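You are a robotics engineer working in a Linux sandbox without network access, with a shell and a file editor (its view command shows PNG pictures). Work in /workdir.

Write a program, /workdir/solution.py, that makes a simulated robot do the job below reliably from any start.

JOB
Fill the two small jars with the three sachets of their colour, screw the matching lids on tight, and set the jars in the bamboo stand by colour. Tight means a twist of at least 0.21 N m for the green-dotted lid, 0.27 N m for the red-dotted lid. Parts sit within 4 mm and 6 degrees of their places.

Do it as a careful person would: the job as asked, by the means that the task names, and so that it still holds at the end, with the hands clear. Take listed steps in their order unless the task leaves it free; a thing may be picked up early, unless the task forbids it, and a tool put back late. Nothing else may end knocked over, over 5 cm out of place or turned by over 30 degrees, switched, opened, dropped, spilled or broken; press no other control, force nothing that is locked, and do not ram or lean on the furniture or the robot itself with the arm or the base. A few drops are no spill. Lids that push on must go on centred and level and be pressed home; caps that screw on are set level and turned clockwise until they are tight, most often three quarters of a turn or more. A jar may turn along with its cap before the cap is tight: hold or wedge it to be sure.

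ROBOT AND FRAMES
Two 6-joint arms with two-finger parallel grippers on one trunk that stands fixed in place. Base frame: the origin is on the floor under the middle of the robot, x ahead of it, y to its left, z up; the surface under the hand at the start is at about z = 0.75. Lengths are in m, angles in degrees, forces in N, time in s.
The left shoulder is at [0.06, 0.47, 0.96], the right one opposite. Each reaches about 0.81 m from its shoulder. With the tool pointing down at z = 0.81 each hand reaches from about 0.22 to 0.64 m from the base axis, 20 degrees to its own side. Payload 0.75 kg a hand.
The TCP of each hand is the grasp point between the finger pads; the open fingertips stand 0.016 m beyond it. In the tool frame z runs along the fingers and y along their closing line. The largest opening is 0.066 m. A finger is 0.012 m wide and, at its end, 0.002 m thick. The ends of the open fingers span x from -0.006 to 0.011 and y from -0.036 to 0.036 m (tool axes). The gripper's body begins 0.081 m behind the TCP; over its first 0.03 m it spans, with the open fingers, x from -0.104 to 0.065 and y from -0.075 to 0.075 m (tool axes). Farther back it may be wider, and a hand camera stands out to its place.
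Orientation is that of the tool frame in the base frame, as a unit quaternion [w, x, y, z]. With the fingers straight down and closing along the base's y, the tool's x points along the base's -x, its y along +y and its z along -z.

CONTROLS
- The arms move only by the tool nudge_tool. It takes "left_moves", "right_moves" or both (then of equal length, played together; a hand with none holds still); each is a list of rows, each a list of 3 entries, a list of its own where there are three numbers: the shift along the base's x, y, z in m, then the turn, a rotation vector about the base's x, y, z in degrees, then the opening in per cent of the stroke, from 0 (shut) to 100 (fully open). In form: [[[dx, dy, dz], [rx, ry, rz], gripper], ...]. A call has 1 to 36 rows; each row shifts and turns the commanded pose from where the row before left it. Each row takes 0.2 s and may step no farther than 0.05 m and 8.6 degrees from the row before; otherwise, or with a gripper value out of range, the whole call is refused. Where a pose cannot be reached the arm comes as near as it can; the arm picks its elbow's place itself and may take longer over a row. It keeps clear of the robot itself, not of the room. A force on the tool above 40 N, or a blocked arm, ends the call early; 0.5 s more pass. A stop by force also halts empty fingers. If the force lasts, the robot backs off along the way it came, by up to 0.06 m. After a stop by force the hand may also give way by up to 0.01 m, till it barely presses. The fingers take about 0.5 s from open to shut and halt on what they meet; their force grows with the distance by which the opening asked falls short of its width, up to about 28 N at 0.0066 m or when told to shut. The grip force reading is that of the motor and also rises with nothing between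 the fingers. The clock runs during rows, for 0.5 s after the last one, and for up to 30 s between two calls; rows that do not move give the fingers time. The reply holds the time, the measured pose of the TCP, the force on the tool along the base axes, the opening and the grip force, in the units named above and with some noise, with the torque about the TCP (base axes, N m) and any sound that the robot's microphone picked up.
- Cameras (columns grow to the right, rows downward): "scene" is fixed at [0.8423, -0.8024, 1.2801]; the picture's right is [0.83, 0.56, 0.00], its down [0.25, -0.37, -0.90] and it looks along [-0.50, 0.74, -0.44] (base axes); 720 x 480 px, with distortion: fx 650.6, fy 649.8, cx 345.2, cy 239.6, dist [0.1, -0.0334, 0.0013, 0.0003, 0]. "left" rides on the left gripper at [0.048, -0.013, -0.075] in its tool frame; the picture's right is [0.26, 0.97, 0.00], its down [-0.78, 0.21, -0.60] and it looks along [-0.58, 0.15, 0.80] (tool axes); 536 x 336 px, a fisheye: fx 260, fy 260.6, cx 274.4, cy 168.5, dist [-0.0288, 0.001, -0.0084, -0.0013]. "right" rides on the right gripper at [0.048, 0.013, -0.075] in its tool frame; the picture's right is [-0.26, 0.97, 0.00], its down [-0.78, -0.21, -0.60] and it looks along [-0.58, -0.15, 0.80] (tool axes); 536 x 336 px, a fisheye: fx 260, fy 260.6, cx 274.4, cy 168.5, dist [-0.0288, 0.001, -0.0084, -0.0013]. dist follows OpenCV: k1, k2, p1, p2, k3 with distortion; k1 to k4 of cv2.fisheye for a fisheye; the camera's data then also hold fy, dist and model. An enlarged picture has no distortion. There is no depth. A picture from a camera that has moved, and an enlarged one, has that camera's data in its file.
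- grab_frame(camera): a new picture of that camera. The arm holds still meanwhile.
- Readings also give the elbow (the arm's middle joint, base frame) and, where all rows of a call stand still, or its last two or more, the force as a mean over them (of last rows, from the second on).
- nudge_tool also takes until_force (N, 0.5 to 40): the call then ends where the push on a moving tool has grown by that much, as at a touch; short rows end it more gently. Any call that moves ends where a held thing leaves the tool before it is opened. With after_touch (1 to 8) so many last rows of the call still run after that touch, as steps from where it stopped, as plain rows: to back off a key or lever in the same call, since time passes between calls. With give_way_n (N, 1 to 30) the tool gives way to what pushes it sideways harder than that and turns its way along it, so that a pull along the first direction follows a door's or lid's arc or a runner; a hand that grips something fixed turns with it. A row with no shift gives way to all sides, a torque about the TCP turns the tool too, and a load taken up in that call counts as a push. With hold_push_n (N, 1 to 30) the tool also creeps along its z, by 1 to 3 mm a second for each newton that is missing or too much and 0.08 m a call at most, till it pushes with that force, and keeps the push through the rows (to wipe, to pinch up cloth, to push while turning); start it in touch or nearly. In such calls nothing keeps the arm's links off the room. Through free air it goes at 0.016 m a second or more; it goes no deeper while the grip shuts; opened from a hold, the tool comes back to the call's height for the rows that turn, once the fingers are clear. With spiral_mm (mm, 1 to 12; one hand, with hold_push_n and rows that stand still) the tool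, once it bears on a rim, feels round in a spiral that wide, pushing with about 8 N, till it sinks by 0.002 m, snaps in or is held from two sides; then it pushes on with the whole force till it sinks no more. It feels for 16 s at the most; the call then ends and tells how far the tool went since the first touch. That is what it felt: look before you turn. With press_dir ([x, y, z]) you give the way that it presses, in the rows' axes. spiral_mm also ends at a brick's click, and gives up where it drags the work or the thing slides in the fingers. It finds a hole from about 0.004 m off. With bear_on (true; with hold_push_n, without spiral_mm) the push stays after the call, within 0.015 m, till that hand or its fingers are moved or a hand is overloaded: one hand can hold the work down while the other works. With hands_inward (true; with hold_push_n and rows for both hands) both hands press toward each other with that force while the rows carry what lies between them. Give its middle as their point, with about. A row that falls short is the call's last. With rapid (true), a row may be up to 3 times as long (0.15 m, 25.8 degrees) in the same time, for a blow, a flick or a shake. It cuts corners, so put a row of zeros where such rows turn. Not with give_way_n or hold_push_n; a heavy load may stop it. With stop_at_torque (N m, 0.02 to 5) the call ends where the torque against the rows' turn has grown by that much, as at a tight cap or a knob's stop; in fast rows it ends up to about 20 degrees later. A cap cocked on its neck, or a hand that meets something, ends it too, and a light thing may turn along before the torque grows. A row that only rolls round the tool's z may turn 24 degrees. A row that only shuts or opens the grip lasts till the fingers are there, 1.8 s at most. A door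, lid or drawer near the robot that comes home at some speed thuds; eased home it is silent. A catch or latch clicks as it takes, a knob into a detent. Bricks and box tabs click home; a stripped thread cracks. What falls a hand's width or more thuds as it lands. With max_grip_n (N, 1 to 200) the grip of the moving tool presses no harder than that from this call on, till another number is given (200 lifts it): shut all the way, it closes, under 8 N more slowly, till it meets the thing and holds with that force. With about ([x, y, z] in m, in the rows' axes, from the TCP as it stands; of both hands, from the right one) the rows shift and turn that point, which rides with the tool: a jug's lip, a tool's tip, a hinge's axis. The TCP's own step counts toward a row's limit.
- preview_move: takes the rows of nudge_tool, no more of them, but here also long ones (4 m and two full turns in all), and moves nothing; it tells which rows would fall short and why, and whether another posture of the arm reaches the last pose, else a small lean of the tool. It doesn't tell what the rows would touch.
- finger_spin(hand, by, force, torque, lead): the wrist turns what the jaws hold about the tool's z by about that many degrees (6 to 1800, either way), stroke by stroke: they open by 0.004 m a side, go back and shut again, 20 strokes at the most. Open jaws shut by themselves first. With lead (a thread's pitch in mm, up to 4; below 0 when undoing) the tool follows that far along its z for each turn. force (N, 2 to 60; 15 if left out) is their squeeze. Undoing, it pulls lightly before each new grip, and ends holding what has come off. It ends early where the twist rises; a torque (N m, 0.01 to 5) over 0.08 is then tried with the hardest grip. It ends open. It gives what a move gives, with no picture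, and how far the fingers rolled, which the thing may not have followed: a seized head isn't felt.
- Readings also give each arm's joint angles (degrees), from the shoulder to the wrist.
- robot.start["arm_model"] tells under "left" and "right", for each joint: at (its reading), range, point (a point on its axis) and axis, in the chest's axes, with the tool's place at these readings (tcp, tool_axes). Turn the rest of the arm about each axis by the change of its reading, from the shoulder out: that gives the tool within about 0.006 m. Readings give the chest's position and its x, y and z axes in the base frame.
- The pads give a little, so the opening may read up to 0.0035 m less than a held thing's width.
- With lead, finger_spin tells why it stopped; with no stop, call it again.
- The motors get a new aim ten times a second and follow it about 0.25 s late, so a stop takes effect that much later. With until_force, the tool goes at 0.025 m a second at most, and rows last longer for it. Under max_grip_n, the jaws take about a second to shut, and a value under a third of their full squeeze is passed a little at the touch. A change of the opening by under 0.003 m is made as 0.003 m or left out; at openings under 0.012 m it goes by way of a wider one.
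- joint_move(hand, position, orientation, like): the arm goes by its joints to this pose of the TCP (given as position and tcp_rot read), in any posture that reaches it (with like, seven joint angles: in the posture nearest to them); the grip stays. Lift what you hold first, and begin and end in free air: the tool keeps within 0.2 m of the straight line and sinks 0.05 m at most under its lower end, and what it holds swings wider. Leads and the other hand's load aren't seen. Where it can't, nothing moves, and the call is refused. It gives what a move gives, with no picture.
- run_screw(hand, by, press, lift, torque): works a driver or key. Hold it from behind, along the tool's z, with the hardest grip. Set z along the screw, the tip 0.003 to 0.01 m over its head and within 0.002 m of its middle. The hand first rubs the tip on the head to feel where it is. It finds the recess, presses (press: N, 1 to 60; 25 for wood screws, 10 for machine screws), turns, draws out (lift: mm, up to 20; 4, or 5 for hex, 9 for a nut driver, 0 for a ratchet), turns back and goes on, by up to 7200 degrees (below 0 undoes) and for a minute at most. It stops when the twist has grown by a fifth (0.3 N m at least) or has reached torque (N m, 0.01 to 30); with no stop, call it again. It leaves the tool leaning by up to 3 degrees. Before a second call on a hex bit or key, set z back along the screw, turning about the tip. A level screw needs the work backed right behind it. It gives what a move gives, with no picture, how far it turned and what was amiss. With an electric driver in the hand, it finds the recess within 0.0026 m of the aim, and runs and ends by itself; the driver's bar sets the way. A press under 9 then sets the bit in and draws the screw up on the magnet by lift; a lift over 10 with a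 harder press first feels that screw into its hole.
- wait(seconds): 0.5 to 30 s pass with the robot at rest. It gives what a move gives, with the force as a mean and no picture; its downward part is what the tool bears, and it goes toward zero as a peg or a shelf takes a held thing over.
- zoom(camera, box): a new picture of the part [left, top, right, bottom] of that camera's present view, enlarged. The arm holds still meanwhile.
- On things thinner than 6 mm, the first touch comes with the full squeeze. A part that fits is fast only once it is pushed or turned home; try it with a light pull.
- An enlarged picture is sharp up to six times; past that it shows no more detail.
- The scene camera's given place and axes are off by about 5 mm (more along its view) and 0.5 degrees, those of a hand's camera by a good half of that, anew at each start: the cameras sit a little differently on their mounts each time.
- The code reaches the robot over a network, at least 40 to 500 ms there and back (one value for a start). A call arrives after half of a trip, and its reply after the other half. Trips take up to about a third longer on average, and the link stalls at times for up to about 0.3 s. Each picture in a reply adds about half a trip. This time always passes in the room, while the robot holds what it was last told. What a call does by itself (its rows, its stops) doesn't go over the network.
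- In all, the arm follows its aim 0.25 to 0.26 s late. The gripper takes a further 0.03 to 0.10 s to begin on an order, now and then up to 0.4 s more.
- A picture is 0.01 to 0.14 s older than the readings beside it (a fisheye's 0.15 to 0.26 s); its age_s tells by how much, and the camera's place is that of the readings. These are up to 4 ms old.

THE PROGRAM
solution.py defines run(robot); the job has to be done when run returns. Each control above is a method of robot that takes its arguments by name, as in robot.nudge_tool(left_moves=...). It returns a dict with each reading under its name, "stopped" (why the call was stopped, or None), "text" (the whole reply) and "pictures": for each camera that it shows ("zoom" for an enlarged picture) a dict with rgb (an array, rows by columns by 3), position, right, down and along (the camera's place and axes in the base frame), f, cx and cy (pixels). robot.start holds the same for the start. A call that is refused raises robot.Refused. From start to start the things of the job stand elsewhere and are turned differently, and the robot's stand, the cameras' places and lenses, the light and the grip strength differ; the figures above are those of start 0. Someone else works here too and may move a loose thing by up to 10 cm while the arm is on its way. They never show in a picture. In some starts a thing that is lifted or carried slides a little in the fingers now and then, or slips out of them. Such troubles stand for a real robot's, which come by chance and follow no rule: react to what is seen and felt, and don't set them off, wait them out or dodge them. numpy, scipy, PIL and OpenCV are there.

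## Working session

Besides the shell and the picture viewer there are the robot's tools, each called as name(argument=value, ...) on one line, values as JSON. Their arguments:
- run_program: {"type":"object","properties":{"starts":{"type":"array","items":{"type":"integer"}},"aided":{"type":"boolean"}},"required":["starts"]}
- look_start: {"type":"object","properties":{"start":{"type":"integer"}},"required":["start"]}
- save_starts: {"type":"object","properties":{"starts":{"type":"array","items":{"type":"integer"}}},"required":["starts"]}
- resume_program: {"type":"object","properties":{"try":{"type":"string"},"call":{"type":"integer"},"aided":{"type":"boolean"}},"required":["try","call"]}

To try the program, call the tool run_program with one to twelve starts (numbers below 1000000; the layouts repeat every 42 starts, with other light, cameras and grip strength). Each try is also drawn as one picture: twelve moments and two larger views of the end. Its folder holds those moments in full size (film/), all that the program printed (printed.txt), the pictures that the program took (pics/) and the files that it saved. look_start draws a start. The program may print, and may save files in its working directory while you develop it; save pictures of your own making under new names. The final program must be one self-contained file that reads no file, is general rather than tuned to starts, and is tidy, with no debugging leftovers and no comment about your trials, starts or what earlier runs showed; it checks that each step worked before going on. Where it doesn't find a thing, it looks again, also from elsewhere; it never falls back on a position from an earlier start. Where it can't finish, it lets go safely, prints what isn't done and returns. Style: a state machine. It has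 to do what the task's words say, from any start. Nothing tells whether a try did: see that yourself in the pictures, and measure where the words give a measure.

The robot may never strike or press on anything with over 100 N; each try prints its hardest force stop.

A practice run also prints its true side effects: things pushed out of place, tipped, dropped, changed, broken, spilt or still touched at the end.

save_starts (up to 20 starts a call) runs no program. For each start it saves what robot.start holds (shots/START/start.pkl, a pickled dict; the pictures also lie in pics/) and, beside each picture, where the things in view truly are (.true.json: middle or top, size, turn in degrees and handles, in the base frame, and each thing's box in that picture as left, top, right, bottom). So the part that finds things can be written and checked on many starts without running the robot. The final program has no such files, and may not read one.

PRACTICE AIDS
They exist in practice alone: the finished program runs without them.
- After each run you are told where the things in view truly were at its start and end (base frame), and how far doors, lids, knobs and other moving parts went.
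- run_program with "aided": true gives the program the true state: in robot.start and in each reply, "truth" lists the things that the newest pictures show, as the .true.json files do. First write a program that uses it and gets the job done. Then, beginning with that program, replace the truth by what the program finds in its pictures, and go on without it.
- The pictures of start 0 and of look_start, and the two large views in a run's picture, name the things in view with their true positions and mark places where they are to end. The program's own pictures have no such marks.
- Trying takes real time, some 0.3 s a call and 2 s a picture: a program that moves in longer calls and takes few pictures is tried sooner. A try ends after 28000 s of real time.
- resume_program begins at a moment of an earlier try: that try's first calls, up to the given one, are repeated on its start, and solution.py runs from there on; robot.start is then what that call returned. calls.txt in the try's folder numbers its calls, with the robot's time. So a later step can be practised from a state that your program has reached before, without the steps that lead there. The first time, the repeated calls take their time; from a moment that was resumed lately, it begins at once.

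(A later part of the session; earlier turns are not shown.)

run_program(starts=[40,41,66,67,68,69,70,71,72,73,74,75])

```text
start 40: the program ran to its end; ended at 1276 s after 615 calls; force stops 0; side effects: none; picture: runs/040_start40/film.png
truly, at the start (base frame, m): bamboo jar stand middle [0.381, -0.216, 0.762], turned 20.0 degrees; small jar middle [0.459, -0.468, 0.817], turned -87.0 degrees; slim tea sachet middle [0.369, 0.065, 0.816], turned -81.0 degrees; slim tea sachet middle [0.388, -0.046, 0.816], turned -81.0 degrees; slim tea sachet middle [0.422, 0.017, 0.816], turned -81.0 degrees; small jar middle [0.446, -0.36, 0.817], turned -54.0 degrees; slim tea sachet middle [0.379, 0.009, 0.816], turned -81.0 degrees; slim tea sachet middle [0.413, 0.072, 0.816], turned -81.0 degrees; slim tea sachet middle [0.431, -0.039, 0.816], turned -81.0 degrees; green-dotted lid middle [0.313, -0.385, 0.758], turned -89.0 degrees; red-dotted lid middle [0.359, -0.461, 0.758], turned -91.0 degrees; sachet rack middle [0.4, 0.013, 0.775], turned -81.0 degrees; kitchen scale tare button middle [0.557, -0.06, 0.769], slid to -0.0 (shut 0.0, open 0.002); cereal bowl middle [0.63, -0.43, 0.784], turned -90.0 degrees; kitchen scale middle [0.64, 0.0, 0.759], turned -87.0 degrees
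truly, at the end (base frame, m): bamboo jar stand middle [0.381, -0.216, 0.762], turned 20.0 degrees; small jar middle [0.337, -0.232, 0.822], turned -55.0 degrees; slim tea sachet middle [0.345, -0.224, 0.82], turned -46.0 degrees; slim tea sachet middle [0.335, -0.237, 0.82], turned -47.0 degrees; slim tea sachet middle [0.341, -0.231, 0.82], turned -47.0 degrees; small jar middle [0.424, -0.199, 0.822], turned -64.0 degrees; slim tea sachet middle [0.426, -0.201, 0.82], turned -71.0 degrees; slim tea sachet middle [0.437, -0.196, 0.82], turned -74.0 degrees; slim tea sachet middle [0.419, -0.204, 0.82], turned -69.0 degrees; green-dotted lid middle [0.337, -0.232, 0.884], turned 72.0 degrees; red-dotted lid middle [0.424, -0.199, 0.884], turned 123.0 degrees; sachet rack middle [0.4, 0.013, 0.775], turned -81.0 degrees
truly, parts that move: kitchen scale tare button slides from 0 (shut) to 2 (open) mm: -0 at the start, -0 to -0 on the way, -0 at the end; top desk pedestal drawer slides from 0 (shut) to 455 (open) mm: 0 at the start, 0 to 0 on the way, 0 at the end; printer print button slides from 0 (shut) to 2 (open) mm: -0 at the start, -0 to -0 on the way, -0 at the end

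start 41: the program ran to its end; ended at 1243 s after 637 calls; force stops 0; side effects: none; picture: runs/040_start41/film.png
truly, at the start (base frame, m): bamboo jar stand middle [0.442, -0.25, 0.762], turned 150.0 degrees; small jar middle [0.459, -0.498, 0.817], turned -97.0 degrees; slim tea sachet middle [0.383, 0.07, 0.816], turned -103.0 degrees; slim tea sachet middle [0.357, -0.039, 0.816], turned -103.0 degrees; slim tea sachet middle [0.413, 0.005, 0.816], turned -103.0 degrees; small jar middle [0.453, -0.4, 0.817], turned 9.0 degrees; slim tea sachet middle [0.37, 0.015, 0.816], turned -103.0 degrees; slim tea sachet middle [0.426, 0.06, 0.816], turned -103.0 degrees; slim tea sachet middle [0.4, -0.049, 0.816], turned -103.0 degrees; green-dotted lid middle [0.295, -0.365, 0.758], turned -90.0 degrees; red-dotted lid middle [0.292, -0.443, 0.758], turned -93.0 degrees; sachet rack middle [0.392, 0.01, 0.775], turned -103.0 degrees; cereal bowl middle [0.58, -0.43, 0.784], turned -90.0 degrees; kitchen scale tare button middle [0.507, -0.059, 0.769], slid to -0.0 (shut 0.0, open 0.002); kitchen scale middle [0.59, 0.0, 0.759], turned -87.0 degrees
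truly, at the end (base frame, m): bamboo jar stand middle [0.441, -0.251, 0.762], turned 149.0 degrees; small jar middle [0.482, -0.274, 0.822], turned -104.0 degrees; slim tea sachet middle [0.491, -0.272, 0.82], turned -76.0 degrees; slim tea sachet middle [0.476, -0.276, 0.82], turned -76.0 degrees; slim tea sachet middle [0.484, -0.274, 0.82], turned -76.0 degrees; small jar middle [0.401, -0.226, 0.822], turned 21.0 degrees; slim tea sachet middle [0.403, -0.227, 0.82], turned -58.0 degrees; slim tea sachet middle [0.408, -0.221, 0.82], turned -58.0 degrees; slim tea sachet middle [0.394, -0.23, 0.82], turned -58.0 degrees; green-dotted lid middle [0.482, -0.274, 0.884], turned 47.0 degrees; red-dotted lid middle [0.401, -0.226, 0.884], turned 25.0 degrees; big white box middle [0.591, 0.315, 0.827], turned -91.0 degrees; sachet rack middle [0.392, 0.01, 0.775], turned -103.0 degrees; kitchen scale tare button middle [0.507, -0.059, 0.769], slid to -0.0 (shut 0.0, open 0.002); cereal bowl middle [0.58, -0.43, 0.784], turned -90.0 degrees
truly, parts that move: kitchen scale tare button slides from 0 (shut) to 2 (open) mm: -0 at the start, -0 to -0 on the way, -0 at the end; controller grip button slides from 0 (shut) to 3 (open) mm: -0 at the start, -0 to -0 on the way, -0 at the end; top desk pedestal drawer slides from 0 (shut) to 455 (open) mm: 0 at the start, 0 to 0 on the way, 0 at the end; printer print button slides from 0 (shut) to 2 (open) mm: -0 at the start, -0 to -0 on the way, -0 at the end; printer power button slides from 0 (shut) to 2 (open) mm: -0 at the start, -0 to -0 on the way, -0 at the end

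start 66: the program ran to its end; ended at 1179 s after 669 calls; force stops 0; side effects: none; picture: runs/040_start66/film.png
truly, at the start (base frame, m): bamboo jar stand middle [0.525, -0.198, 0.762], turned -174.0 degrees; small jar middle [0.465, -0.472, 0.817], turned -42.0 degrees; slim tea sachet middle [0.378, 0.125, 0.816], turned -90.0 degrees; slim tea sachet middle [0.377, 0.013, 0.816], turned -90.0 degrees; slim tea sachet middle [0.422, 0.069, 0.816], turned -90.0 degrees; small jar middle [0.444, -0.311, 0.817], turned -71.0 degrees; slim tea sachet middle [0.378, 0.069, 0.816], turned -90.0 degrees; slim tea sachet middle [0.422, 0.125, 0.816], turned -90.0 degrees; slim tea sachet middle [0.421, 0.013, 0.816], turned -90.0 degrees; green-dotted lid middle [0.314, -0.306, 0.758], turned -92.0 degrees; red-dotted lid middle [0.338, -0.4, 0.758], turned -91.0 degrees; sachet rack middle [0.4, 0.069, 0.775], turned -90.0 degrees; kitchen scale tare button middle [0.557, -0.009, 0.769], slid to -0.0 (shut 0.0, open 0.002); cereal bowl middle [0.63, -0.38, 0.784], turned -90.0 degrees; kitchen scale middle [0.64, 0.05, 0.759], turned -87.0 degrees; big white box middle [0.641, 0.365, 0.827], turned -92.0 degrees
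truly, at the end (base frame, m): bamboo jar stand middle [0.524, -0.199, 0.762], turned -174.0 degrees; small jar middle [0.572, -0.194, 0.822], turned -49.0 degrees; slim tea sachet middle [0.583, -0.194, 0.82], turned -90.0 degrees; slim tea sachet middle [0.567, -0.196, 0.82], turned -89.0 degrees; slim tea sachet middle [0.575, -0.198, 0.82], turned -90.0 degrees; small jar middle [0.477, -0.204, 0.822], turned -77.0 degrees; slim tea sachet middle [0.479, -0.207, 0.82], turned -92.0 degrees; slim tea sachet middle [0.489, -0.202, 0.82], turned -79.0 degrees; slim tea sachet middle [0.471, -0.206, 0.82], turned -92.0 degrees; green-dotted lid middle [0.572, -0.194, 0.884], turned 25.0 degrees; red-dotted lid middle [0.477, -0.204, 0.884], turned 68.0 degrees; sachet rack middle [0.4, 0.069, 0.775], turned -91.0 degrees
truly, parts that move: kitchen scale tare button slides from 0 (shut) to 2 (open) mm: -0 at the start, -0 to -0 on the way, -0 at the end; top desk pedestal drawer slides from 0 (shut) to 455 (open) mm: 0 at the start, 0 to 0 on the way, 0 at the end; printer power button slides from 0 (shut) to 2 (open) mm: -0 at the start, -0 to -0 on the way, -0 at the end
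take_jar: the green jar has slid in the fingers
stand_jar: the red jar has slid in the fingers

start 67: the program ran to its end; ended at 1002 s after 632 calls; force stops 0; side effects: none; picture: runs/040_start67/film.png
truly, at the start (base frame, m): bamboo jar stand middle [0.427, -0.117, 0.762], turned 16.0 degrees; small jar middle [0.491, -0.383, 0.817], turned -40.0 degrees; slim tea sachet middle [0.321, 0.157, 0.816], turned -60.0 degrees; slim tea sachet middle [0.377, 0.06, 0.816], turned -60.0 degrees; slim tea sachet middle [0.387, 0.13, 0.816], turned -60.0 degrees; small jar middle [0.475, -0.273, 0.817], turned -56.0 degrees; slim tea sachet middle [0.349, 0.108, 0.816], turned -60.0 degrees; slim tea sachet middle [0.359, 0.179, 0.816], turned -60.0 degrees; slim tea sachet middle [0.415, 0.082, 0.816], turned -60.0 degrees; green-dotted lid middle [0.354, -0.256, 0.758], turned -84.0 degrees; red-dotted lid middle [0.394, -0.385, 0.758], turned -76.0 degrees; sachet rack middle [0.368, 0.119, 0.775], turned -60.0 degrees; kitchen scale tare button middle [0.557, 0.04, 0.769], slid to -0.0 (shut 0.0, open 0.002); kitchen scale middle [0.64, 0.1, 0.759], turned -87.0 degrees
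truly, at the end (base frame, m): bamboo jar stand middle [0.427, -0.117, 0.762], turned 16.0 degrees; small jar middle [0.383, -0.13, 0.822], turned 13.0 degrees; slim tea sachet middle [0.392, -0.124, 0.82], turned -54.0 degrees; slim tea sachet middle [0.38, -0.134, 0.82], turned -53.0 degrees; slim tea sachet middle [0.387, -0.131, 0.82], turned -54.0 degrees; small jar middle [0.473, -0.104, 0.822], turned -13.0 degrees; slim tea sachet middle [0.478, -0.1, 0.82], turned -24.0 degrees; slim tea sachet middle [0.478, -0.091, 0.82], turned -23.0 degrees; slim tea sachet middle [0.475, -0.107, 0.82], turned -24.0 degrees; green-dotted lid middle [0.383, -0.13, 0.884], turned 37.0 degrees; red-dotted lid middle [0.473, -0.104, 0.884], turned 100.0 degrees; sachet rack middle [0.368, 0.119, 0.775], turned -60.0 degrees
truly, parts that move: kitchen scale tare button slides from 0 (shut) to 2 (open) mm: -0 at the start, -0 to -0 on the way, -0 at the end; top desk pedestal drawer slides from 0 (shut) to 455 (open) mm: 0 at the start, 0 to 0 on the way, 0 at the end; printer print button slides from 0 (shut) to 2 (open) mm: -0 at the start, -0 to -0 on the way, -0 at the end

start 68: the program ran to its end; ended at 1085 s after 601 calls; force stops 0; side effects: none; picture: runs/040_start68/film.png
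truly, at the start (base frame, m): bamboo jar stand middle [0.476, -0.131, 0.762], turned 164.0 degrees; small jar middle [0.54, -0.448, 0.817], turned 14.0 degrees; slim tea sachet middle [0.436, 0.114, 0.816], turned -92.0 degrees; slim tea sachet middle [0.432, 0.002, 0.816], turned -92.0 degrees; slim tea sachet middle [0.478, 0.056, 0.816], turned -92.0 degrees; small jar middle [0.523, -0.283, 0.817], turned 94.0 degrees; slim tea sachet middle [0.434, 0.058, 0.816], turned -92.0 degrees; slim tea sachet middle [0.48, 0.112, 0.816], turned -92.0 degrees; slim tea sachet middle [0.476, 0.001, 0.816], turned -92.0 degrees; green-dotted lid middle [0.434, -0.309, 0.758], turned -82.0 degrees; red-dotted lid middle [0.371, -0.388, 0.758], turned -90.0 degrees; controller grip button middle [0.629, 0.582, 0.77], slid to -0.0 (shut 0.0, open 0.003); game controller middle [0.64, 0.576, 0.773], turned -88.0 degrees; controller thumb stick middle [0.688, 0.57, 0.802], turned to 0.0 degrees (shut 0.0, open 22.0); sachet rack middle [0.456, 0.057, 0.775], turned -92.0 degrees
truly, at the end (base frame, m): bamboo jar stand middle [0.475, -0.131, 0.762], turned 164.0 degrees; small jar middle [0.52, -0.144, 0.822], turned 62.0 degrees; slim tea sachet middle [0.532, -0.137, 0.82], turned -60.0 degrees; slim tea sachet middle [0.517, -0.143, 0.82], turned -63.0 degrees; slim tea sachet middle [0.524, -0.141, 0.82], turned -63.0 degrees; small jar middle [0.431, -0.117, 0.822], turned 125.0 degrees; slim tea sachet middle [0.435, -0.118, 0.82], turned -60.0 degrees; slim tea sachet middle [0.44, -0.112, 0.82], turned -60.0 degrees; slim tea sachet middle [0.427, -0.119, 0.82], turned -60.0 degrees; green-dotted lid middle [0.521, -0.144, 0.884], turned 77.0 degrees; red-dotted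 lid middle [0.431, -0.117, 0.884], turned 83.0 degrees; sachet rack middle [0.456, 0.057, 0.775], turned -92.0 degrees
truly, parts that move: controller grip button slides from 0 (shut) to 3 (open) mm: -0 at the start, -0 to -0 on the way, -0 at the end; controller thumb stick turns from 0 (shut) to 22 (open) degrees: 0 at the start, 0 to 0 on the way, 0 at the end; kitchen scale tare button slides from 0 (shut) to 2 (open) mm: -0 at the start, -0 to -0 on the way, -0 at the end; top desk pedestal drawer slides from 0 (shut) to 455 (open) mm: 0 at the start, 0 to 0 on the way, 0 at the end; printer print button slides from 0 (shut) to 2 (open) mm: -0 at the start, -0 to -0 on the way, -0 at the end

start 69: the program ran to its end; ended at 1046 s after 651 calls; force stops 0; side effects: none; picture: runs/040_start69/film.png
truly, at the start (base frame, m): bamboo jar stand middle [0.524, -0.067, 0.762], turned -179.0 degrees; small jar middle [0.5, -0.35, 0.817], turned -101.0 degrees; slim tea sachet middle [0.486, 0.187, 0.816], turned -97.0 degrees; slim tea sachet middle [0.472, 0.076, 0.816], turned -97.0 degrees; slim tea sachet middle [0.523, 0.126, 0.816], turned -97.0 degrees; small jar middle [0.492, -0.212, 0.817], turned -84.0 degrees; slim tea sachet middle [0.479, 0.132, 0.816], turned -97.0 degrees; slim tea sachet middle [0.53, 0.182, 0.816], turned -97.0 degrees; slim tea sachet middle [0.516, 0.071, 0.816], turned -97.0 degrees; green-dotted lid middle [0.398, -0.257, 0.758], turned -78.0 degrees; red-dotted lid middle [0.408, -0.402, 0.758], turned -94.0 degrees; controller grip button middle [0.629, 0.632, 0.77], slid to -0.0 (shut 0.0, open 0.003); game controller middle [0.639, 0.626, 0.773], turned -88.0 degrees; cereal bowl middle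 [0.68, -0.33, 0.784], turned -90.0 degrees; kitchen scale tare button middle [0.607, 0.041, 0.769], slid to -0.0 (shut 0.0, open 0.002); controller thumb stick middle [0.688, 0.62, 0.802], turned to 0.0 degrees (shut 0.0, open 22.0)
truly, at the end (base frame, m): bamboo jar stand middle [0.524, -0.068, 0.762], turned -179.0 degrees; small jar middle [0.572, -0.066, 0.822], turned -57.0 degrees; slim tea sachet middle [0.581, -0.057, 0.82], turned -44.0 degrees; slim tea sachet middle [0.573, -0.07, 0.82], turned -44.0 degrees; slim tea sachet middle [0.578, -0.064, 0.82], turned -44.0 degrees; small jar middle [0.478, -0.068, 0.822], turned -67.0 degrees; slim tea sachet middle [0.482, -0.07, 0.82], turned -68.0 degrees; slim tea sachet middle [0.489, -0.06, 0.82], turned -54.0 degrees; slim tea sachet middle [0.475, -0.073, 0.82], turned -68.0 degrees; green-dotted lid middle [0.572, -0.066, 0.884], turned 92.0 degrees; red-dotted lid middle [0.478, -0.068, 0.884], turned 86.0 degrees; sachet rack middle [0.501, 0.129, 0.775], turned -97.0 degrees
truly, parts that move: controller grip button slides from 0 (shut) to 3 (open) mm: -0 at the start, -0 to -0 on the way, -0 at the end; kitchen scale tare button slides from 0 (shut) to 2 (open) mm: -0 at the start, -0 to -0 on the way, -0 at the end; controller thumb stick turns from 0 (shut) to 22 (open) degrees: 0 at the start, 0 to 0 on the way, 0 at the end; top desk pedestal drawer slides from 0 (shut) to 455 (open) mm: 0 at the start, 0 to 0 on the way, 0 at the end; printer print button slides from 0 (shut) to 2 (open) mm: -0 at the start, -0 to -0 on the way, -0 at the end

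start 70: the program ran to its end; ended at 1046 s after 628 calls; force stops 0; side effects: none; picture: runs/040_start70/film.png
truly, at the start (base frame, m): bamboo jar stand middle [0.348, -0.24, 0.762], turned -177.0 degrees; small jar middle [0.446, -0.468, 0.817], turned 97.0 degrees; slim tea sachet middle [0.345, 0.043, 0.816], turned -84.0 degrees; slim tea sachet middle [0.357, -0.068, 0.816], turned -84.0 degrees; slim tea sachet middle [0.394, -0.008, 0.816], turned -84.0 degrees; small jar middle [0.406, -0.376, 0.817], turned 140.0 degrees; slim tea sachet middle [0.351, -0.012, 0.816], turned -84.0 degrees; slim tea sachet middle [0.389, 0.048, 0.816], turned -84.0 degrees; slim tea sachet middle [0.4, -0.063, 0.816], turned -84.0 degrees; green-dotted lid middle [0.307, -0.342, 0.758], turned -88.0 degrees; red-dotted lid middle [0.273, -0.475, 0.758], turned -86.0 degrees; sachet rack middle [0.373, -0.01, 0.775], turned -84.0 degrees; kitchen scale tare button middle [0.507, -0.059, 0.769], slid to -0.0 (shut 0.0, open 0.002); cereal bowl middle [0.58, -0.43, 0.784], turned -90.0 degrees; kitchen scale middle [0.59, 0.0, 0.759], turned -87.0 degrees; big white box middle [0.591, 0.315, 0.827], turned -92.0 degrees
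truly, at the end (base frame, m): bamboo jar stand middle [0.348, -0.24, 0.762], turned -177.0 degrees; small jar middle [0.394, -0.239, 0.822], turned 130.0 degrees; slim tea sachet middle [0.403, -0.23, 0.82], turned -43.0 degrees; slim tea sachet middle [0.389, -0.239, 0.82], turned -41.0 degrees; slim tea sachet middle [0.399, -0.236, 0.82], turned -43.0 degrees; small jar middle [0.302, -0.243, 0.822], turned 167.0 degrees; slim tea sachet middle [0.305, -0.244, 0.82], turned -35.0 degrees; slim tea sachet middle [0.307, -0.233, 0.82], turned -30.0 degrees; slim tea sachet middle [0.3, -0.251, 0.82], turned -31.0 degrees; green-dotted lid middle [0.394, -0.239, 0.884], turned 34.0 degrees; red-dotted lid middle [0.302, -0.243, 0.884], turned -77.0 degrees; big white box middle [0.591, 0.315, 0.827], turned -92.0 degrees; sachet rack middle [0.373, -0.01, 0.775], turned -84.0 degrees; cereal bowl middle [0.58, -0.43, 0.784], turned -90.0 degrees; kitchen scale tare button middle [0.507, -0.059, 0.769], slid to -0.0 (shut 0.0, open 0.002)
truly, parts that move: kitchen scale tare button slides from 0 (shut) to 2 (open) mm: -0 at the start, -0 to -0 on the way, -0 at the end; controller grip button slides from 0 (shut) to 3 (open) mm: -0 at the start, -0 to -0 on the way, -0 at the end; printer power button slides from 0 (shut) to 2 (open) mm: -0 at the start, -0 to -0 on the way, -0 at the end; printer print button slides from 0 (shut) to 2 (open) mm: -0 at the start, -0 to -0 on the way, -0 at the end

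start 71: the program ran to its end; ended at 988 s after 619 calls; force stops 0; side effects: none; picture: runs/040_start71/film.png
truly, at the start (base frame, m): bamboo jar stand middle [0.454, -0.149, 0.762], turned 2.0 degrees; small jar middle [0.504, -0.442, 0.817], turned -73.0 degrees; slim tea sachet middle [0.396, 0.092, 0.816], turned -79.0 degrees; slim tea sachet middle [0.417, -0.018, 0.816], turned -79.0 degrees; slim tea sachet middle [0.45, 0.046, 0.816], turned -79.0 degrees; small jar middle [0.434, -0.338, 0.817], turned -71.0 degrees; slim tea sachet middle [0.407, 0.037, 0.816], turned -79.0 degrees; slim tea sachet middle [0.44, 0.101, 0.816], turned -79.0 degrees; slim tea sachet middle [0.461, -0.009, 0.816], turned -79.0 degrees; green-dotted lid middle [0.345, -0.315, 0.758], turned -90.0 degrees; red-dotted lid middle [0.328, -0.426, 0.758], turned -91.0 degrees; controller grip button middle [0.579, 0.582, 0.77], slid to -0.0 (shut 0.0, open 0.003); game controller middle [0.59, 0.576, 0.773], turned -88.0 degrees; controller thumb stick middle [0.638, 0.57, 0.802], turned to 0.0 degrees (shut 0.0, open 22.0); sachet rack middle [0.429, 0.042, 0.775], turned -79.0 degrees; kitchen scale tare button middle [0.557, -0.01, 0.769], slid to -0.0 (shut 0.0, open 0.002)
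truly, at the end (base frame, m): bamboo jar stand middle [0.453, -0.149, 0.762], turned 2.0 degrees; small jar middle [0.407, -0.151, 0.822], turned -41.0 degrees; slim tea sachet middle [0.417, -0.143, 0.82], turned -51.0 degrees; slim tea sachet middle [0.408, -0.155, 0.82], turned -51.0 degrees; slim tea sachet middle [0.413, -0.149, 0.82], turned -51.0 degrees; small jar middle [0.501, -0.146, 0.822], turned -48.0 degrees; slim tea sachet middle [0.5, -0.142, 0.82], turned -43.0 degrees; slim tea sachet middle [0.509, -0.139, 0.82], turned -48.0 degrees; slim tea sachet middle [0.496, -0.15, 0.82], turned -49.0 degrees; green-dotted lid middle [0.407, -0.151, 0.884], turned 77.0 degrees; red-dotted lid middle [0.501, -0.146, 0.884], turned 97.0 degrees; sachet rack middle [0.429, 0.042, 0.775], turned -79.0 degrees
truly, parts that move: controller grip button slides from 0 (shut) to 3 (open) mm: -0 at the start, -0 to -0 on the way, -0 at the end; controller thumb stick turns from 0 (shut) to 22 (open) degrees: 0 at the start, 0 to 0 on the way, 0 at the end; kitchen scale tare button slides from 0 (shut) to 2 (open) mm: -0 at the start, -0 to -0 on the way, -0 at the end; top desk pedestal drawer slides from 0 (shut) to 455 (open) mm: 0 at the start, 0 to 0 on the way, 0 at the end; printer power button slides from 0 (shut) to 2 (open) mm: -0 at the start, -0 to -0 on the way, -0 at the end; printer print button slides from 0 (shut) to 2 (open) mm: -0 at the start, -0 to -0 on the way, -0 at the end

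start 72: the program ran to its end; ended at 1049 s after 622 calls; force stops 0; side effects: none; picture: runs/040_start72/film.png
truly, at the start (base frame, m): bamboo jar stand middle [0.493, -0.15, 0.762], turned -170.0 degrees; small jar middle [0.44, -0.413, 0.817], turned 11.0 degrees; slim tea sachet middle [0.355, 0.115, 0.816], turned -74.0 degrees; slim tea sachet middle [0.386, 0.007, 0.816], turned -74.0 degrees; slim tea sachet middle [0.413, 0.073, 0.816], turned -74.0 degrees; small jar middle [0.437, -0.272, 0.817], turned -7.0 degrees; slim tea sachet middle [0.371, 0.061, 0.816], turned -74.0 degrees; slim tea sachet middle [0.398, 0.127, 0.816], turned -74.0 degrees; slim tea sachet middle [0.428, 0.019, 0.816], turned -74.0 degrees; green-dotted lid middle [0.339, -0.265, 0.758], turned -106.0 degrees; red-dotted lid middle [0.356, -0.434, 0.758], turned -89.0 degrees; sachet rack middle [0.392, 0.067, 0.775], turned -74.0 degrees; kitchen scale tare button middle [0.557, -0.01, 0.769], slid to -0.0 (shut 0.0, open 0.002); kitchen scale middle [0.64, 0.05, 0.759], turned -87.0 degrees; big white box middle [0.641, 0.365, 0.827], turned -92.0 degrees; cereal bowl middle [0.63, -0.38, 0.784], turned -90.0 degrees
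truly, at the end (base frame, m): bamboo jar stand middle [0.493, -0.15, 0.762], turned -170.0 degrees; small jar middle [0.541, -0.143, 0.822], turned 1.0 degrees; slim tea sachet middle [0.553, -0.142, 0.82], turned -80.0 degrees; slim tea sachet middle [0.539, -0.147, 0.82], turned -80.0 degrees; slim tea sachet middle [0.546, -0.144, 0.82], turned -80.0 degrees; small jar middle [0.449, -0.158, 0.822], turned -12.0 degrees; slim tea sachet middle [0.451, -0.156, 0.82], turned -71.0 degrees; slim tea sachet middle [0.458, -0.154, 0.82], turned -71.0 degrees; slim tea sachet middle [0.444, -0.161, 0.82], turned -71.0 degrees; green-dotted lid middle [0.541, -0.143, 0.884], turned 14.0 degrees; red-dotted lid middle [0.449, -0.158, 0.884], turned 77.0 degrees; sachet rack middle [0.392, 0.067, 0.775], turned -74.0 degrees
truly, parts that move: kitchen scale tare button slides from 0 (shut) to 2 (open) mm: -0 at the start, -0 to -0 on the way, -0 at the end; top desk pedestal drawer slides from 0 (shut) to 455 (open) mm: 0 at the start, 0 to 0 on the way, 0 at the end; printer print button slides from 0 (shut) to 2 (open) mm: -0 at the start, -0 to -0 on the way, -0 at the end

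start 73: the program ran to its end; ended at 974 s after 580 calls; force stops 0; side effects: none; picture: runs/040_start73/film.png
truly, at the start (base frame, m): bamboo jar stand middle [0.411, -0.093, 0.762], turned 106.0 degrees; small jar middle [0.485, -0.398, 0.817], turned -60.0 degrees; slim tea sachet middle [0.375, 0.184, 0.816], turned -68.0 degrees; slim tea sachet middle [0.417, 0.081, 0.816], turned -68.0 degrees; slim tea sachet middle [0.436, 0.149, 0.816], turned -68.0 degrees; small jar middle [0.492, -0.256, 0.817], turned -15.0 degrees; slim tea sachet middle [0.396, 0.133, 0.816], turned -68.0 degrees; slim tea sachet middle [0.415, 0.201, 0.816], turned -68.0 degrees; slim tea sachet middle [0.457, 0.097, 0.816], turned -68.0 degrees; green-dotted lid middle [0.379, -0.243, 0.758], turned -97.0 degrees; red-dotted lid middle [0.363, -0.373, 0.758], turned -90.0 degrees; sachet rack middle [0.416, 0.141, 0.775], turned -68.0 degrees; cereal bowl middle [0.63, -0.33, 0.784], turned -90.0 degrees
truly, at the end (base frame, m): bamboo jar stand middle [0.411, -0.093, 0.762], turned 106.0 degrees; small jar middle [0.424, -0.138, 0.822], turned -15.0 degrees; slim tea sachet middle [0.428, -0.129, 0.82], turned -27.0 degrees; slim tea sachet middle [0.421, -0.142, 0.82], turned -26.0 degrees; slim tea sachet middle [0.429, -0.138, 0.82], turned -27.0 degrees; small jar middle [0.398, -0.048, 0.822], turned 59.0 degrees; slim tea sachet middle [0.4, -0.046, 0.82], turned -14.0 degrees; slim tea sachet middle [0.4, -0.038, 0.82], turned -14.0 degrees; slim tea sachet middle [0.397, -0.053, 0.82], turned -14.0 degrees; green-dotted lid middle [0.424, -0.138, 0.884], turned 56.0 degrees; red-dotted lid middle [0.398, -0.048, 0.884], turned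 110.0 degrees; sachet rack middle [0.416, 0.141, 0.775], turned -68.0 degrees
truly, parts that move: kitchen scale tare button slides from 0 (shut) to 2 (open) mm: -0 at the start, -0 to -0 on the way, -0 at the end; printer print button slides from 0 (shut) to 2 (open) mm: -0 at the start, -0 to -0 on the way, -0 at the end; printer power button slides from 0 (shut) to 2 (open) mm: -0 at the start, -0 to -0 on the way, -0 at the end

start 74: the program ran to its end; ended at 1189 s after 659 calls; force stops 0; side effects: none; picture: runs/040_start74/film.png
truly, at the start (base frame, m): bamboo jar stand middle [0.544, -0.168, 0.762], turned -93.0 degrees; small jar middle [0.544, -0.441, 0.817], turned -58.0 degrees; slim tea sachet middle [0.393, 0.08, 0.816], turned -92.0 degrees; slim tea sachet middle [0.39, -0.032, 0.816], turned -92.0 degrees; slim tea sachet middle [0.436, 0.023, 0.816], turned -92.0 degrees; small jar middle [0.499, -0.316, 0.817], turned 122.0 degrees; slim tea sachet middle [0.392, 0.024, 0.816], turned -92.0 degrees; slim tea sachet middle [0.437, 0.079, 0.816], turned -92.0 degrees; slim tea sachet middle [0.434, -0.033, 0.816], turned -92.0 degrees; green-dotted lid middle [0.401, -0.324, 0.758], turned -74.0 degrees; red-dotted lid middle [0.413, -0.426, 0.758], turned -84.0 degrees; sachet rack middle [0.414, 0.023, 0.775], turned -92.0 degrees; kitchen scale tare button middle [0.607, -0.01, 0.769], slid to -0.0 (shut 0.0, open 0.002); kitchen scale middle [0.69, 0.05, 0.759], turned -87.0 degrees
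truly, at the end (base frame, m): bamboo jar stand middle [0.544, -0.169, 0.762], turned -92.0 degrees; small jar middle [0.547, -0.12, 0.822], turned -78.0 degrees; slim tea sachet middle [0.56, -0.12, 0.82], turned -87.0 degrees; slim tea sachet middle [0.545, -0.124, 0.82], turned -88.0 degrees; slim tea sachet middle [0.553, -0.124, 0.82], turned -88.0 degrees; small jar middle [0.544, -0.215, 0.822], turned 142.0 degrees; slim tea sachet middle [0.546, -0.211, 0.82], turned -80.0 degrees; slim tea sachet middle [0.556, -0.215, 0.82], turned -93.0 degrees; slim tea sachet middle [0.539, -0.212, 0.82], turned -80.0 degrees; green-dotted lid middle [0.547, -0.12, 0.884], turned 58.0 degrees; red-dotted lid middle [0.544, -0.215, 0.884], turned 67.0 degrees; sachet rack middle [0.414, 0.023, 0.775], turned -92.0 degrees
truly, parts that move: kitchen scale tare button slides from 0 (shut) to 2 (open) mm: -0 at the start, -0 to -0 on the way, -0 at the end; top desk pedestal drawer slides from 0 (shut) to 455 (open) mm: 0 at the start, 0 to 0 on the way, 0 at the end; printer print button slides from 0 (shut) to 2 (open) mm: -0 at the start, -0 to -0 on the way, -0 at the end

start 75: the program ran to its end; ended at 1124 s after 632 calls; force stops 0; side effects: none; picture: runs/040_start75/film.png
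truly, at the start (base frame, m): bamboo jar stand middle [0.58, -0.113, 0.762], turned -7.0 degrees; small jar middle [0.513, -0.366, 0.817], turned 167.0 degrees; slim tea sachet middle [0.431, 0.15, 0.816], turned -100.0 degrees; slim tea sachet middle [0.411, 0.04, 0.816], turned -100.0 degrees; slim tea sachet middle [0.465, 0.088, 0.816], turned -100.0 degrees; small jar middle [0.529, -0.256, 0.817], turned 88.0 degrees; slim tea sachet middle [0.421, 0.095, 0.816], turned -100.0 degrees; slim tea sachet middle [0.474, 0.143, 0.816], turned -100.0 degrees; slim tea sachet middle [0.455, 0.032, 0.816], turned -100.0 degrees; green-dotted lid middle [0.397, -0.221, 0.758], turned -90.0 degrees; red-dotted lid middle [0.419, -0.323, 0.758], turned -77.0 degrees; sachet rack middle [0.443, 0.091, 0.775], turned -100.0 degrees; cereal bowl middle [0.68, -0.28, 0.784], turned -90.0 degrees; kitchen scale tare button middle [0.607, 0.091, 0.769], slid to -0.0 (shut 0.0, open 0.002)
truly, at the end (base frame, m): bamboo jar stand middle [0.58, -0.113, 0.762], turned -7.0 degrees; small jar middle [0.534, -0.106, 0.822], turned -175.0 degrees; slim tea sachet middle [0.545, -0.103, 0.82], turned -74.0 degrees; slim tea sachet middle [0.53, -0.109, 0.82], turned -74.0 degrees; slim tea sachet middle [0.537, -0.104, 0.82], turned -74.0 degrees; small jar middle [0.627, -0.119, 0.822], turned 95.0 degrees; slim tea sachet middle [0.632, -0.117, 0.82], turned -95.0 degrees; slim tea sachet middle [0.639, -0.12, 0.82], turned -95.0 degrees; slim tea sachet middle [0.625, -0.115, 0.82], turned -95.0 degrees; green-dotted lid middle [0.534, -0.106, 0.884], turned 19.0 degrees; red-dotted lid middle [0.627, -0.119, 0.884], turned 67.0 degrees; sachet rack middle [0.443, 0.091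, 0.775], turned -100.0 degrees
truly, parts that move: kitchen scale tare button slides from 0 (shut) to 2 (open) mm: -0 at the start, -0 to -0 on the way, -0 at the end; top desk pedestal drawer slides from 0 (shut) to 455 (open) mm: 0 at the start, 0 to 0 on the way, 0 at the end; printer print button slides from 0 (shut) to 2 (open) mm: -0 at the start, -0 to -0 on the way, -0 at the end
```

```bash
cd /workdir && cat src/[0-9]*.py | cmp - solution.py && echo "solution.py is the final build" && cp solution.py tmp/solution_040.py; ls runs/040_start40; for d in runs/040_*; do echo "$d: $(cat $d/printed.txt | tr '\n' '|')"; done
python3 - <<'EOF'
import numpy as np
# start: stand x, y, yaw; green jar x, y; red jar x, y (true end positions as printed)
E = {40:(.381,-.216,20,.337,-.232,.424,-.199),41:(.441,-.251,149,.482,-.274,.401,-.226),66:(.524,-.199,-174,.572,-.194,.477,-.204),
67:(.427,-.117,16,.383,-.130,.473,-.104),68:(.475,-.131,164,.520,-.144,.431,-.117),69:(.524,-.068,-179,.572,-.066,.478,-.068),
70:(.348,-.240,-177,.394,-.239,.302,-.243),71:(.453,-.149,2,.407,-.151,.501,-.146),72:(.493,-.150,-170,.541,-.143,.449,-.158),
73:(.411,-.093,106,.424,-.138,.398,-.048),74:(.544,-.169,-92,.547,-.120,.544,-.215),75:(.580,-.113,-7,.534,-.106,.627,-.119)}
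for s,(x,y,a,gx,gy,rx,ry) in E.items():
    u=np.array([np.cos(np.radians(a)),np.sin(np.radians(a))])*.047; c=np.array([x,y])
    print(s,'green off %.1f mm, red off %.1f mm'%(1000*np.linalg.norm([gx,gy]-(c-u)),1000*np.linalg.norm([rx,ry]-(c+u))))
import cv2, glob
ims=[]
for s in E:
    im=cv2.imread(f'runs/040_start{s}/film.png')[400:600,960:1280]
    im=cv2.resize(im,None,fx=1.5,fy=1.5,interpolation=cv2.INTER_CUBIC); cv2.putText(im,str(s),(420,25),0,0.8,(0,255,255),2); ims.append(im)
cv2.imwrite('tmp/ends_040.png',np.vstack([np.hstack(ims[i:i+3]) for i in range(0,12,3)]))
EOF
ls runs/040_start40/film
```

```text
solution.py is the final build
calls.txt
film
film.png
pics
printed.txt
solution.py
runs/040_start40: 
runs/040_start41: 
runs/040_start66: take_jar: the green jar has slid in the fingers|stand_jar: the red jar has slid in the fingers|
runs/040_start67: 
runs/040_start68: 
runs/040_start69: 
runs/040_start70: 
runs/040_start71: 
runs/040_start72: 
runs/040_start73: 
runs/040_start74: 
runs/040_start75: 
40 green off 0.2 mm, red off 1.5 mm
41 green off 1.4 mm, red off 0.8 mm
66 green off 1.3 mm, red off 0.3 mm
67 green off 1.2 mm, red off 0.8 mm
68 green off 0.2 mm, red off 1.6 mm
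69 green off 1.6 mm, red off 1.3 mm
70 green off 1.7 mm, red off 1.1 mm
71 green off 1.0 mm, red off 1.7 mm
72 green off 2.1 mm, red off 2.3 mm
73 green off 0.2 mm, red off 0.2 mm
74 green off 2.4 mm, red off 1.9 mm
75 green off 1.4 mm, red off 0.4 mm
00_0s.png
01_42s.png
02_93s.png
03_135s.png
04_192s.png
05_270s.png
06_450s.png
07_621s.png
08_773s.png
09_904s.png
10_1116s.png
11_1276s.png
```

View /workdir/runs/040_start66/film.png

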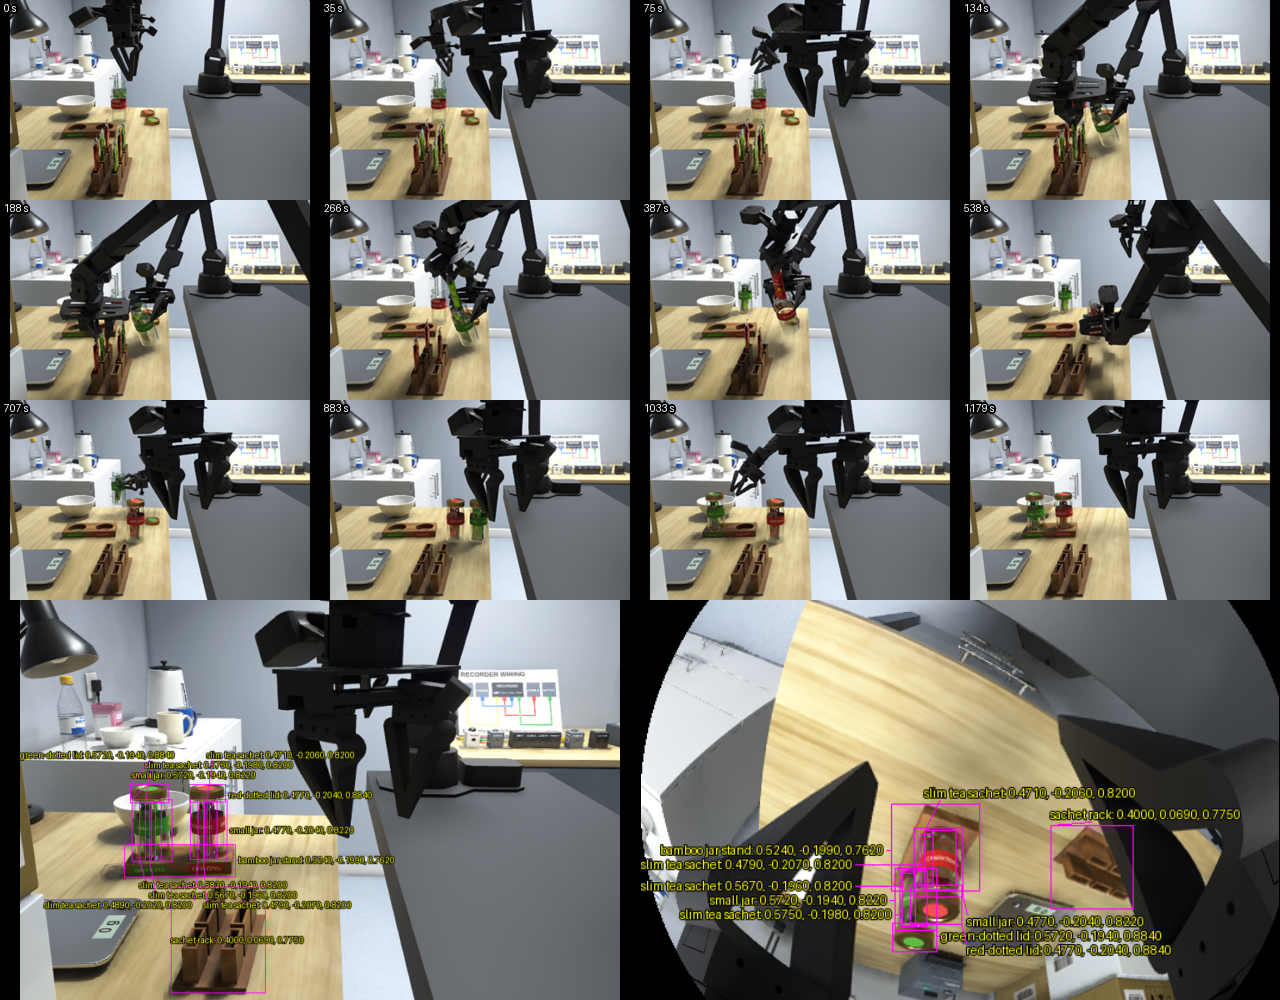

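View /workdir/tmp/ends_040.png

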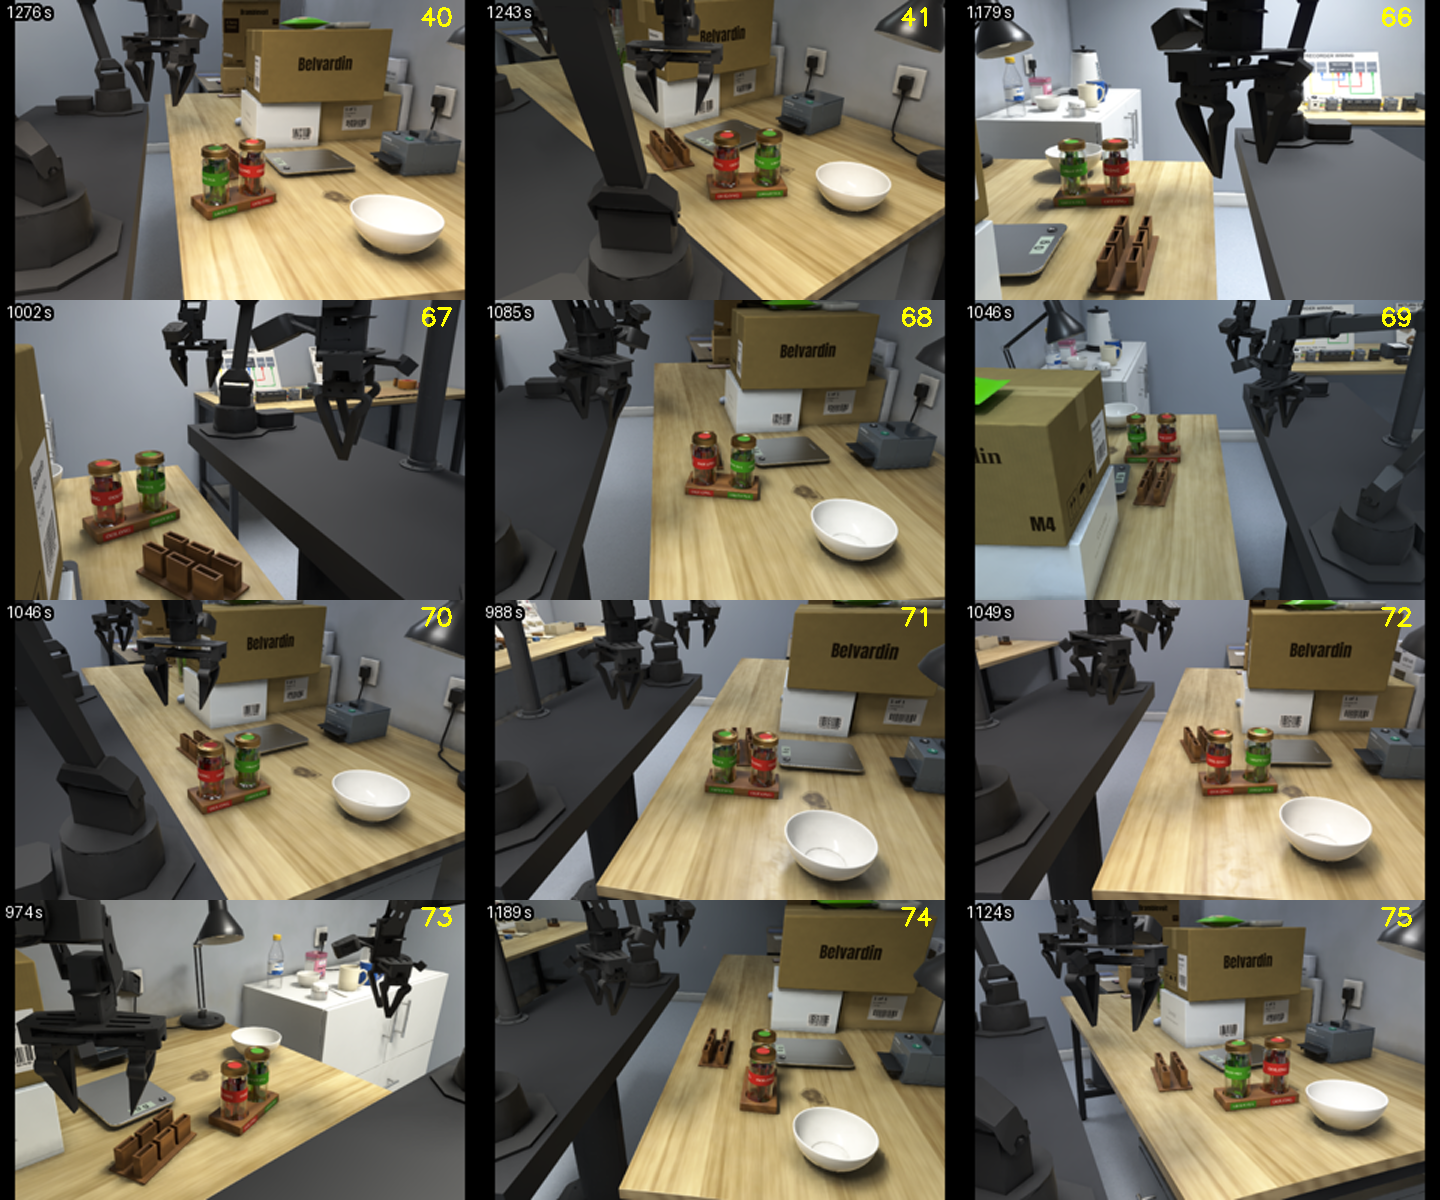

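```bash
cd /workdir && cmp solution.py runs/040_start75/solution.py && echo "same file as tried"; grep -n -i -E "start [0-9]|trial|earlier|run [0-9]|debug|TODO|truth" solution.py; grep -n "#" solution.py | grep -v -- "--" | cut -c1-140; grep -A12 "truth\|twist" runs/040_start40/calls.txt | head -3
```

```text
same file as tried
1122:# While it is filled the jar leans away from the right hand, so that the sachets stack on its lower wall.
1123:# A station is a frame at the jar's foot: x along the sachets' width, y toward that wall, z along the jar.
1426:    # A view is (how far the hand is turned outward, its pitch, the distance, the angle from the fingers to the ray).
1542:    # How far toward the jar's lower wall the first, second and third sachet go, in its mouth and farther down.
1545:    # A sachet goes in corner first. Its way, as (shift along its width, height of its foot, lean in degrees):
1548:    # The twist is read with noise. A lid is tight once so many readings in a row pass the needed twist by so much.
```

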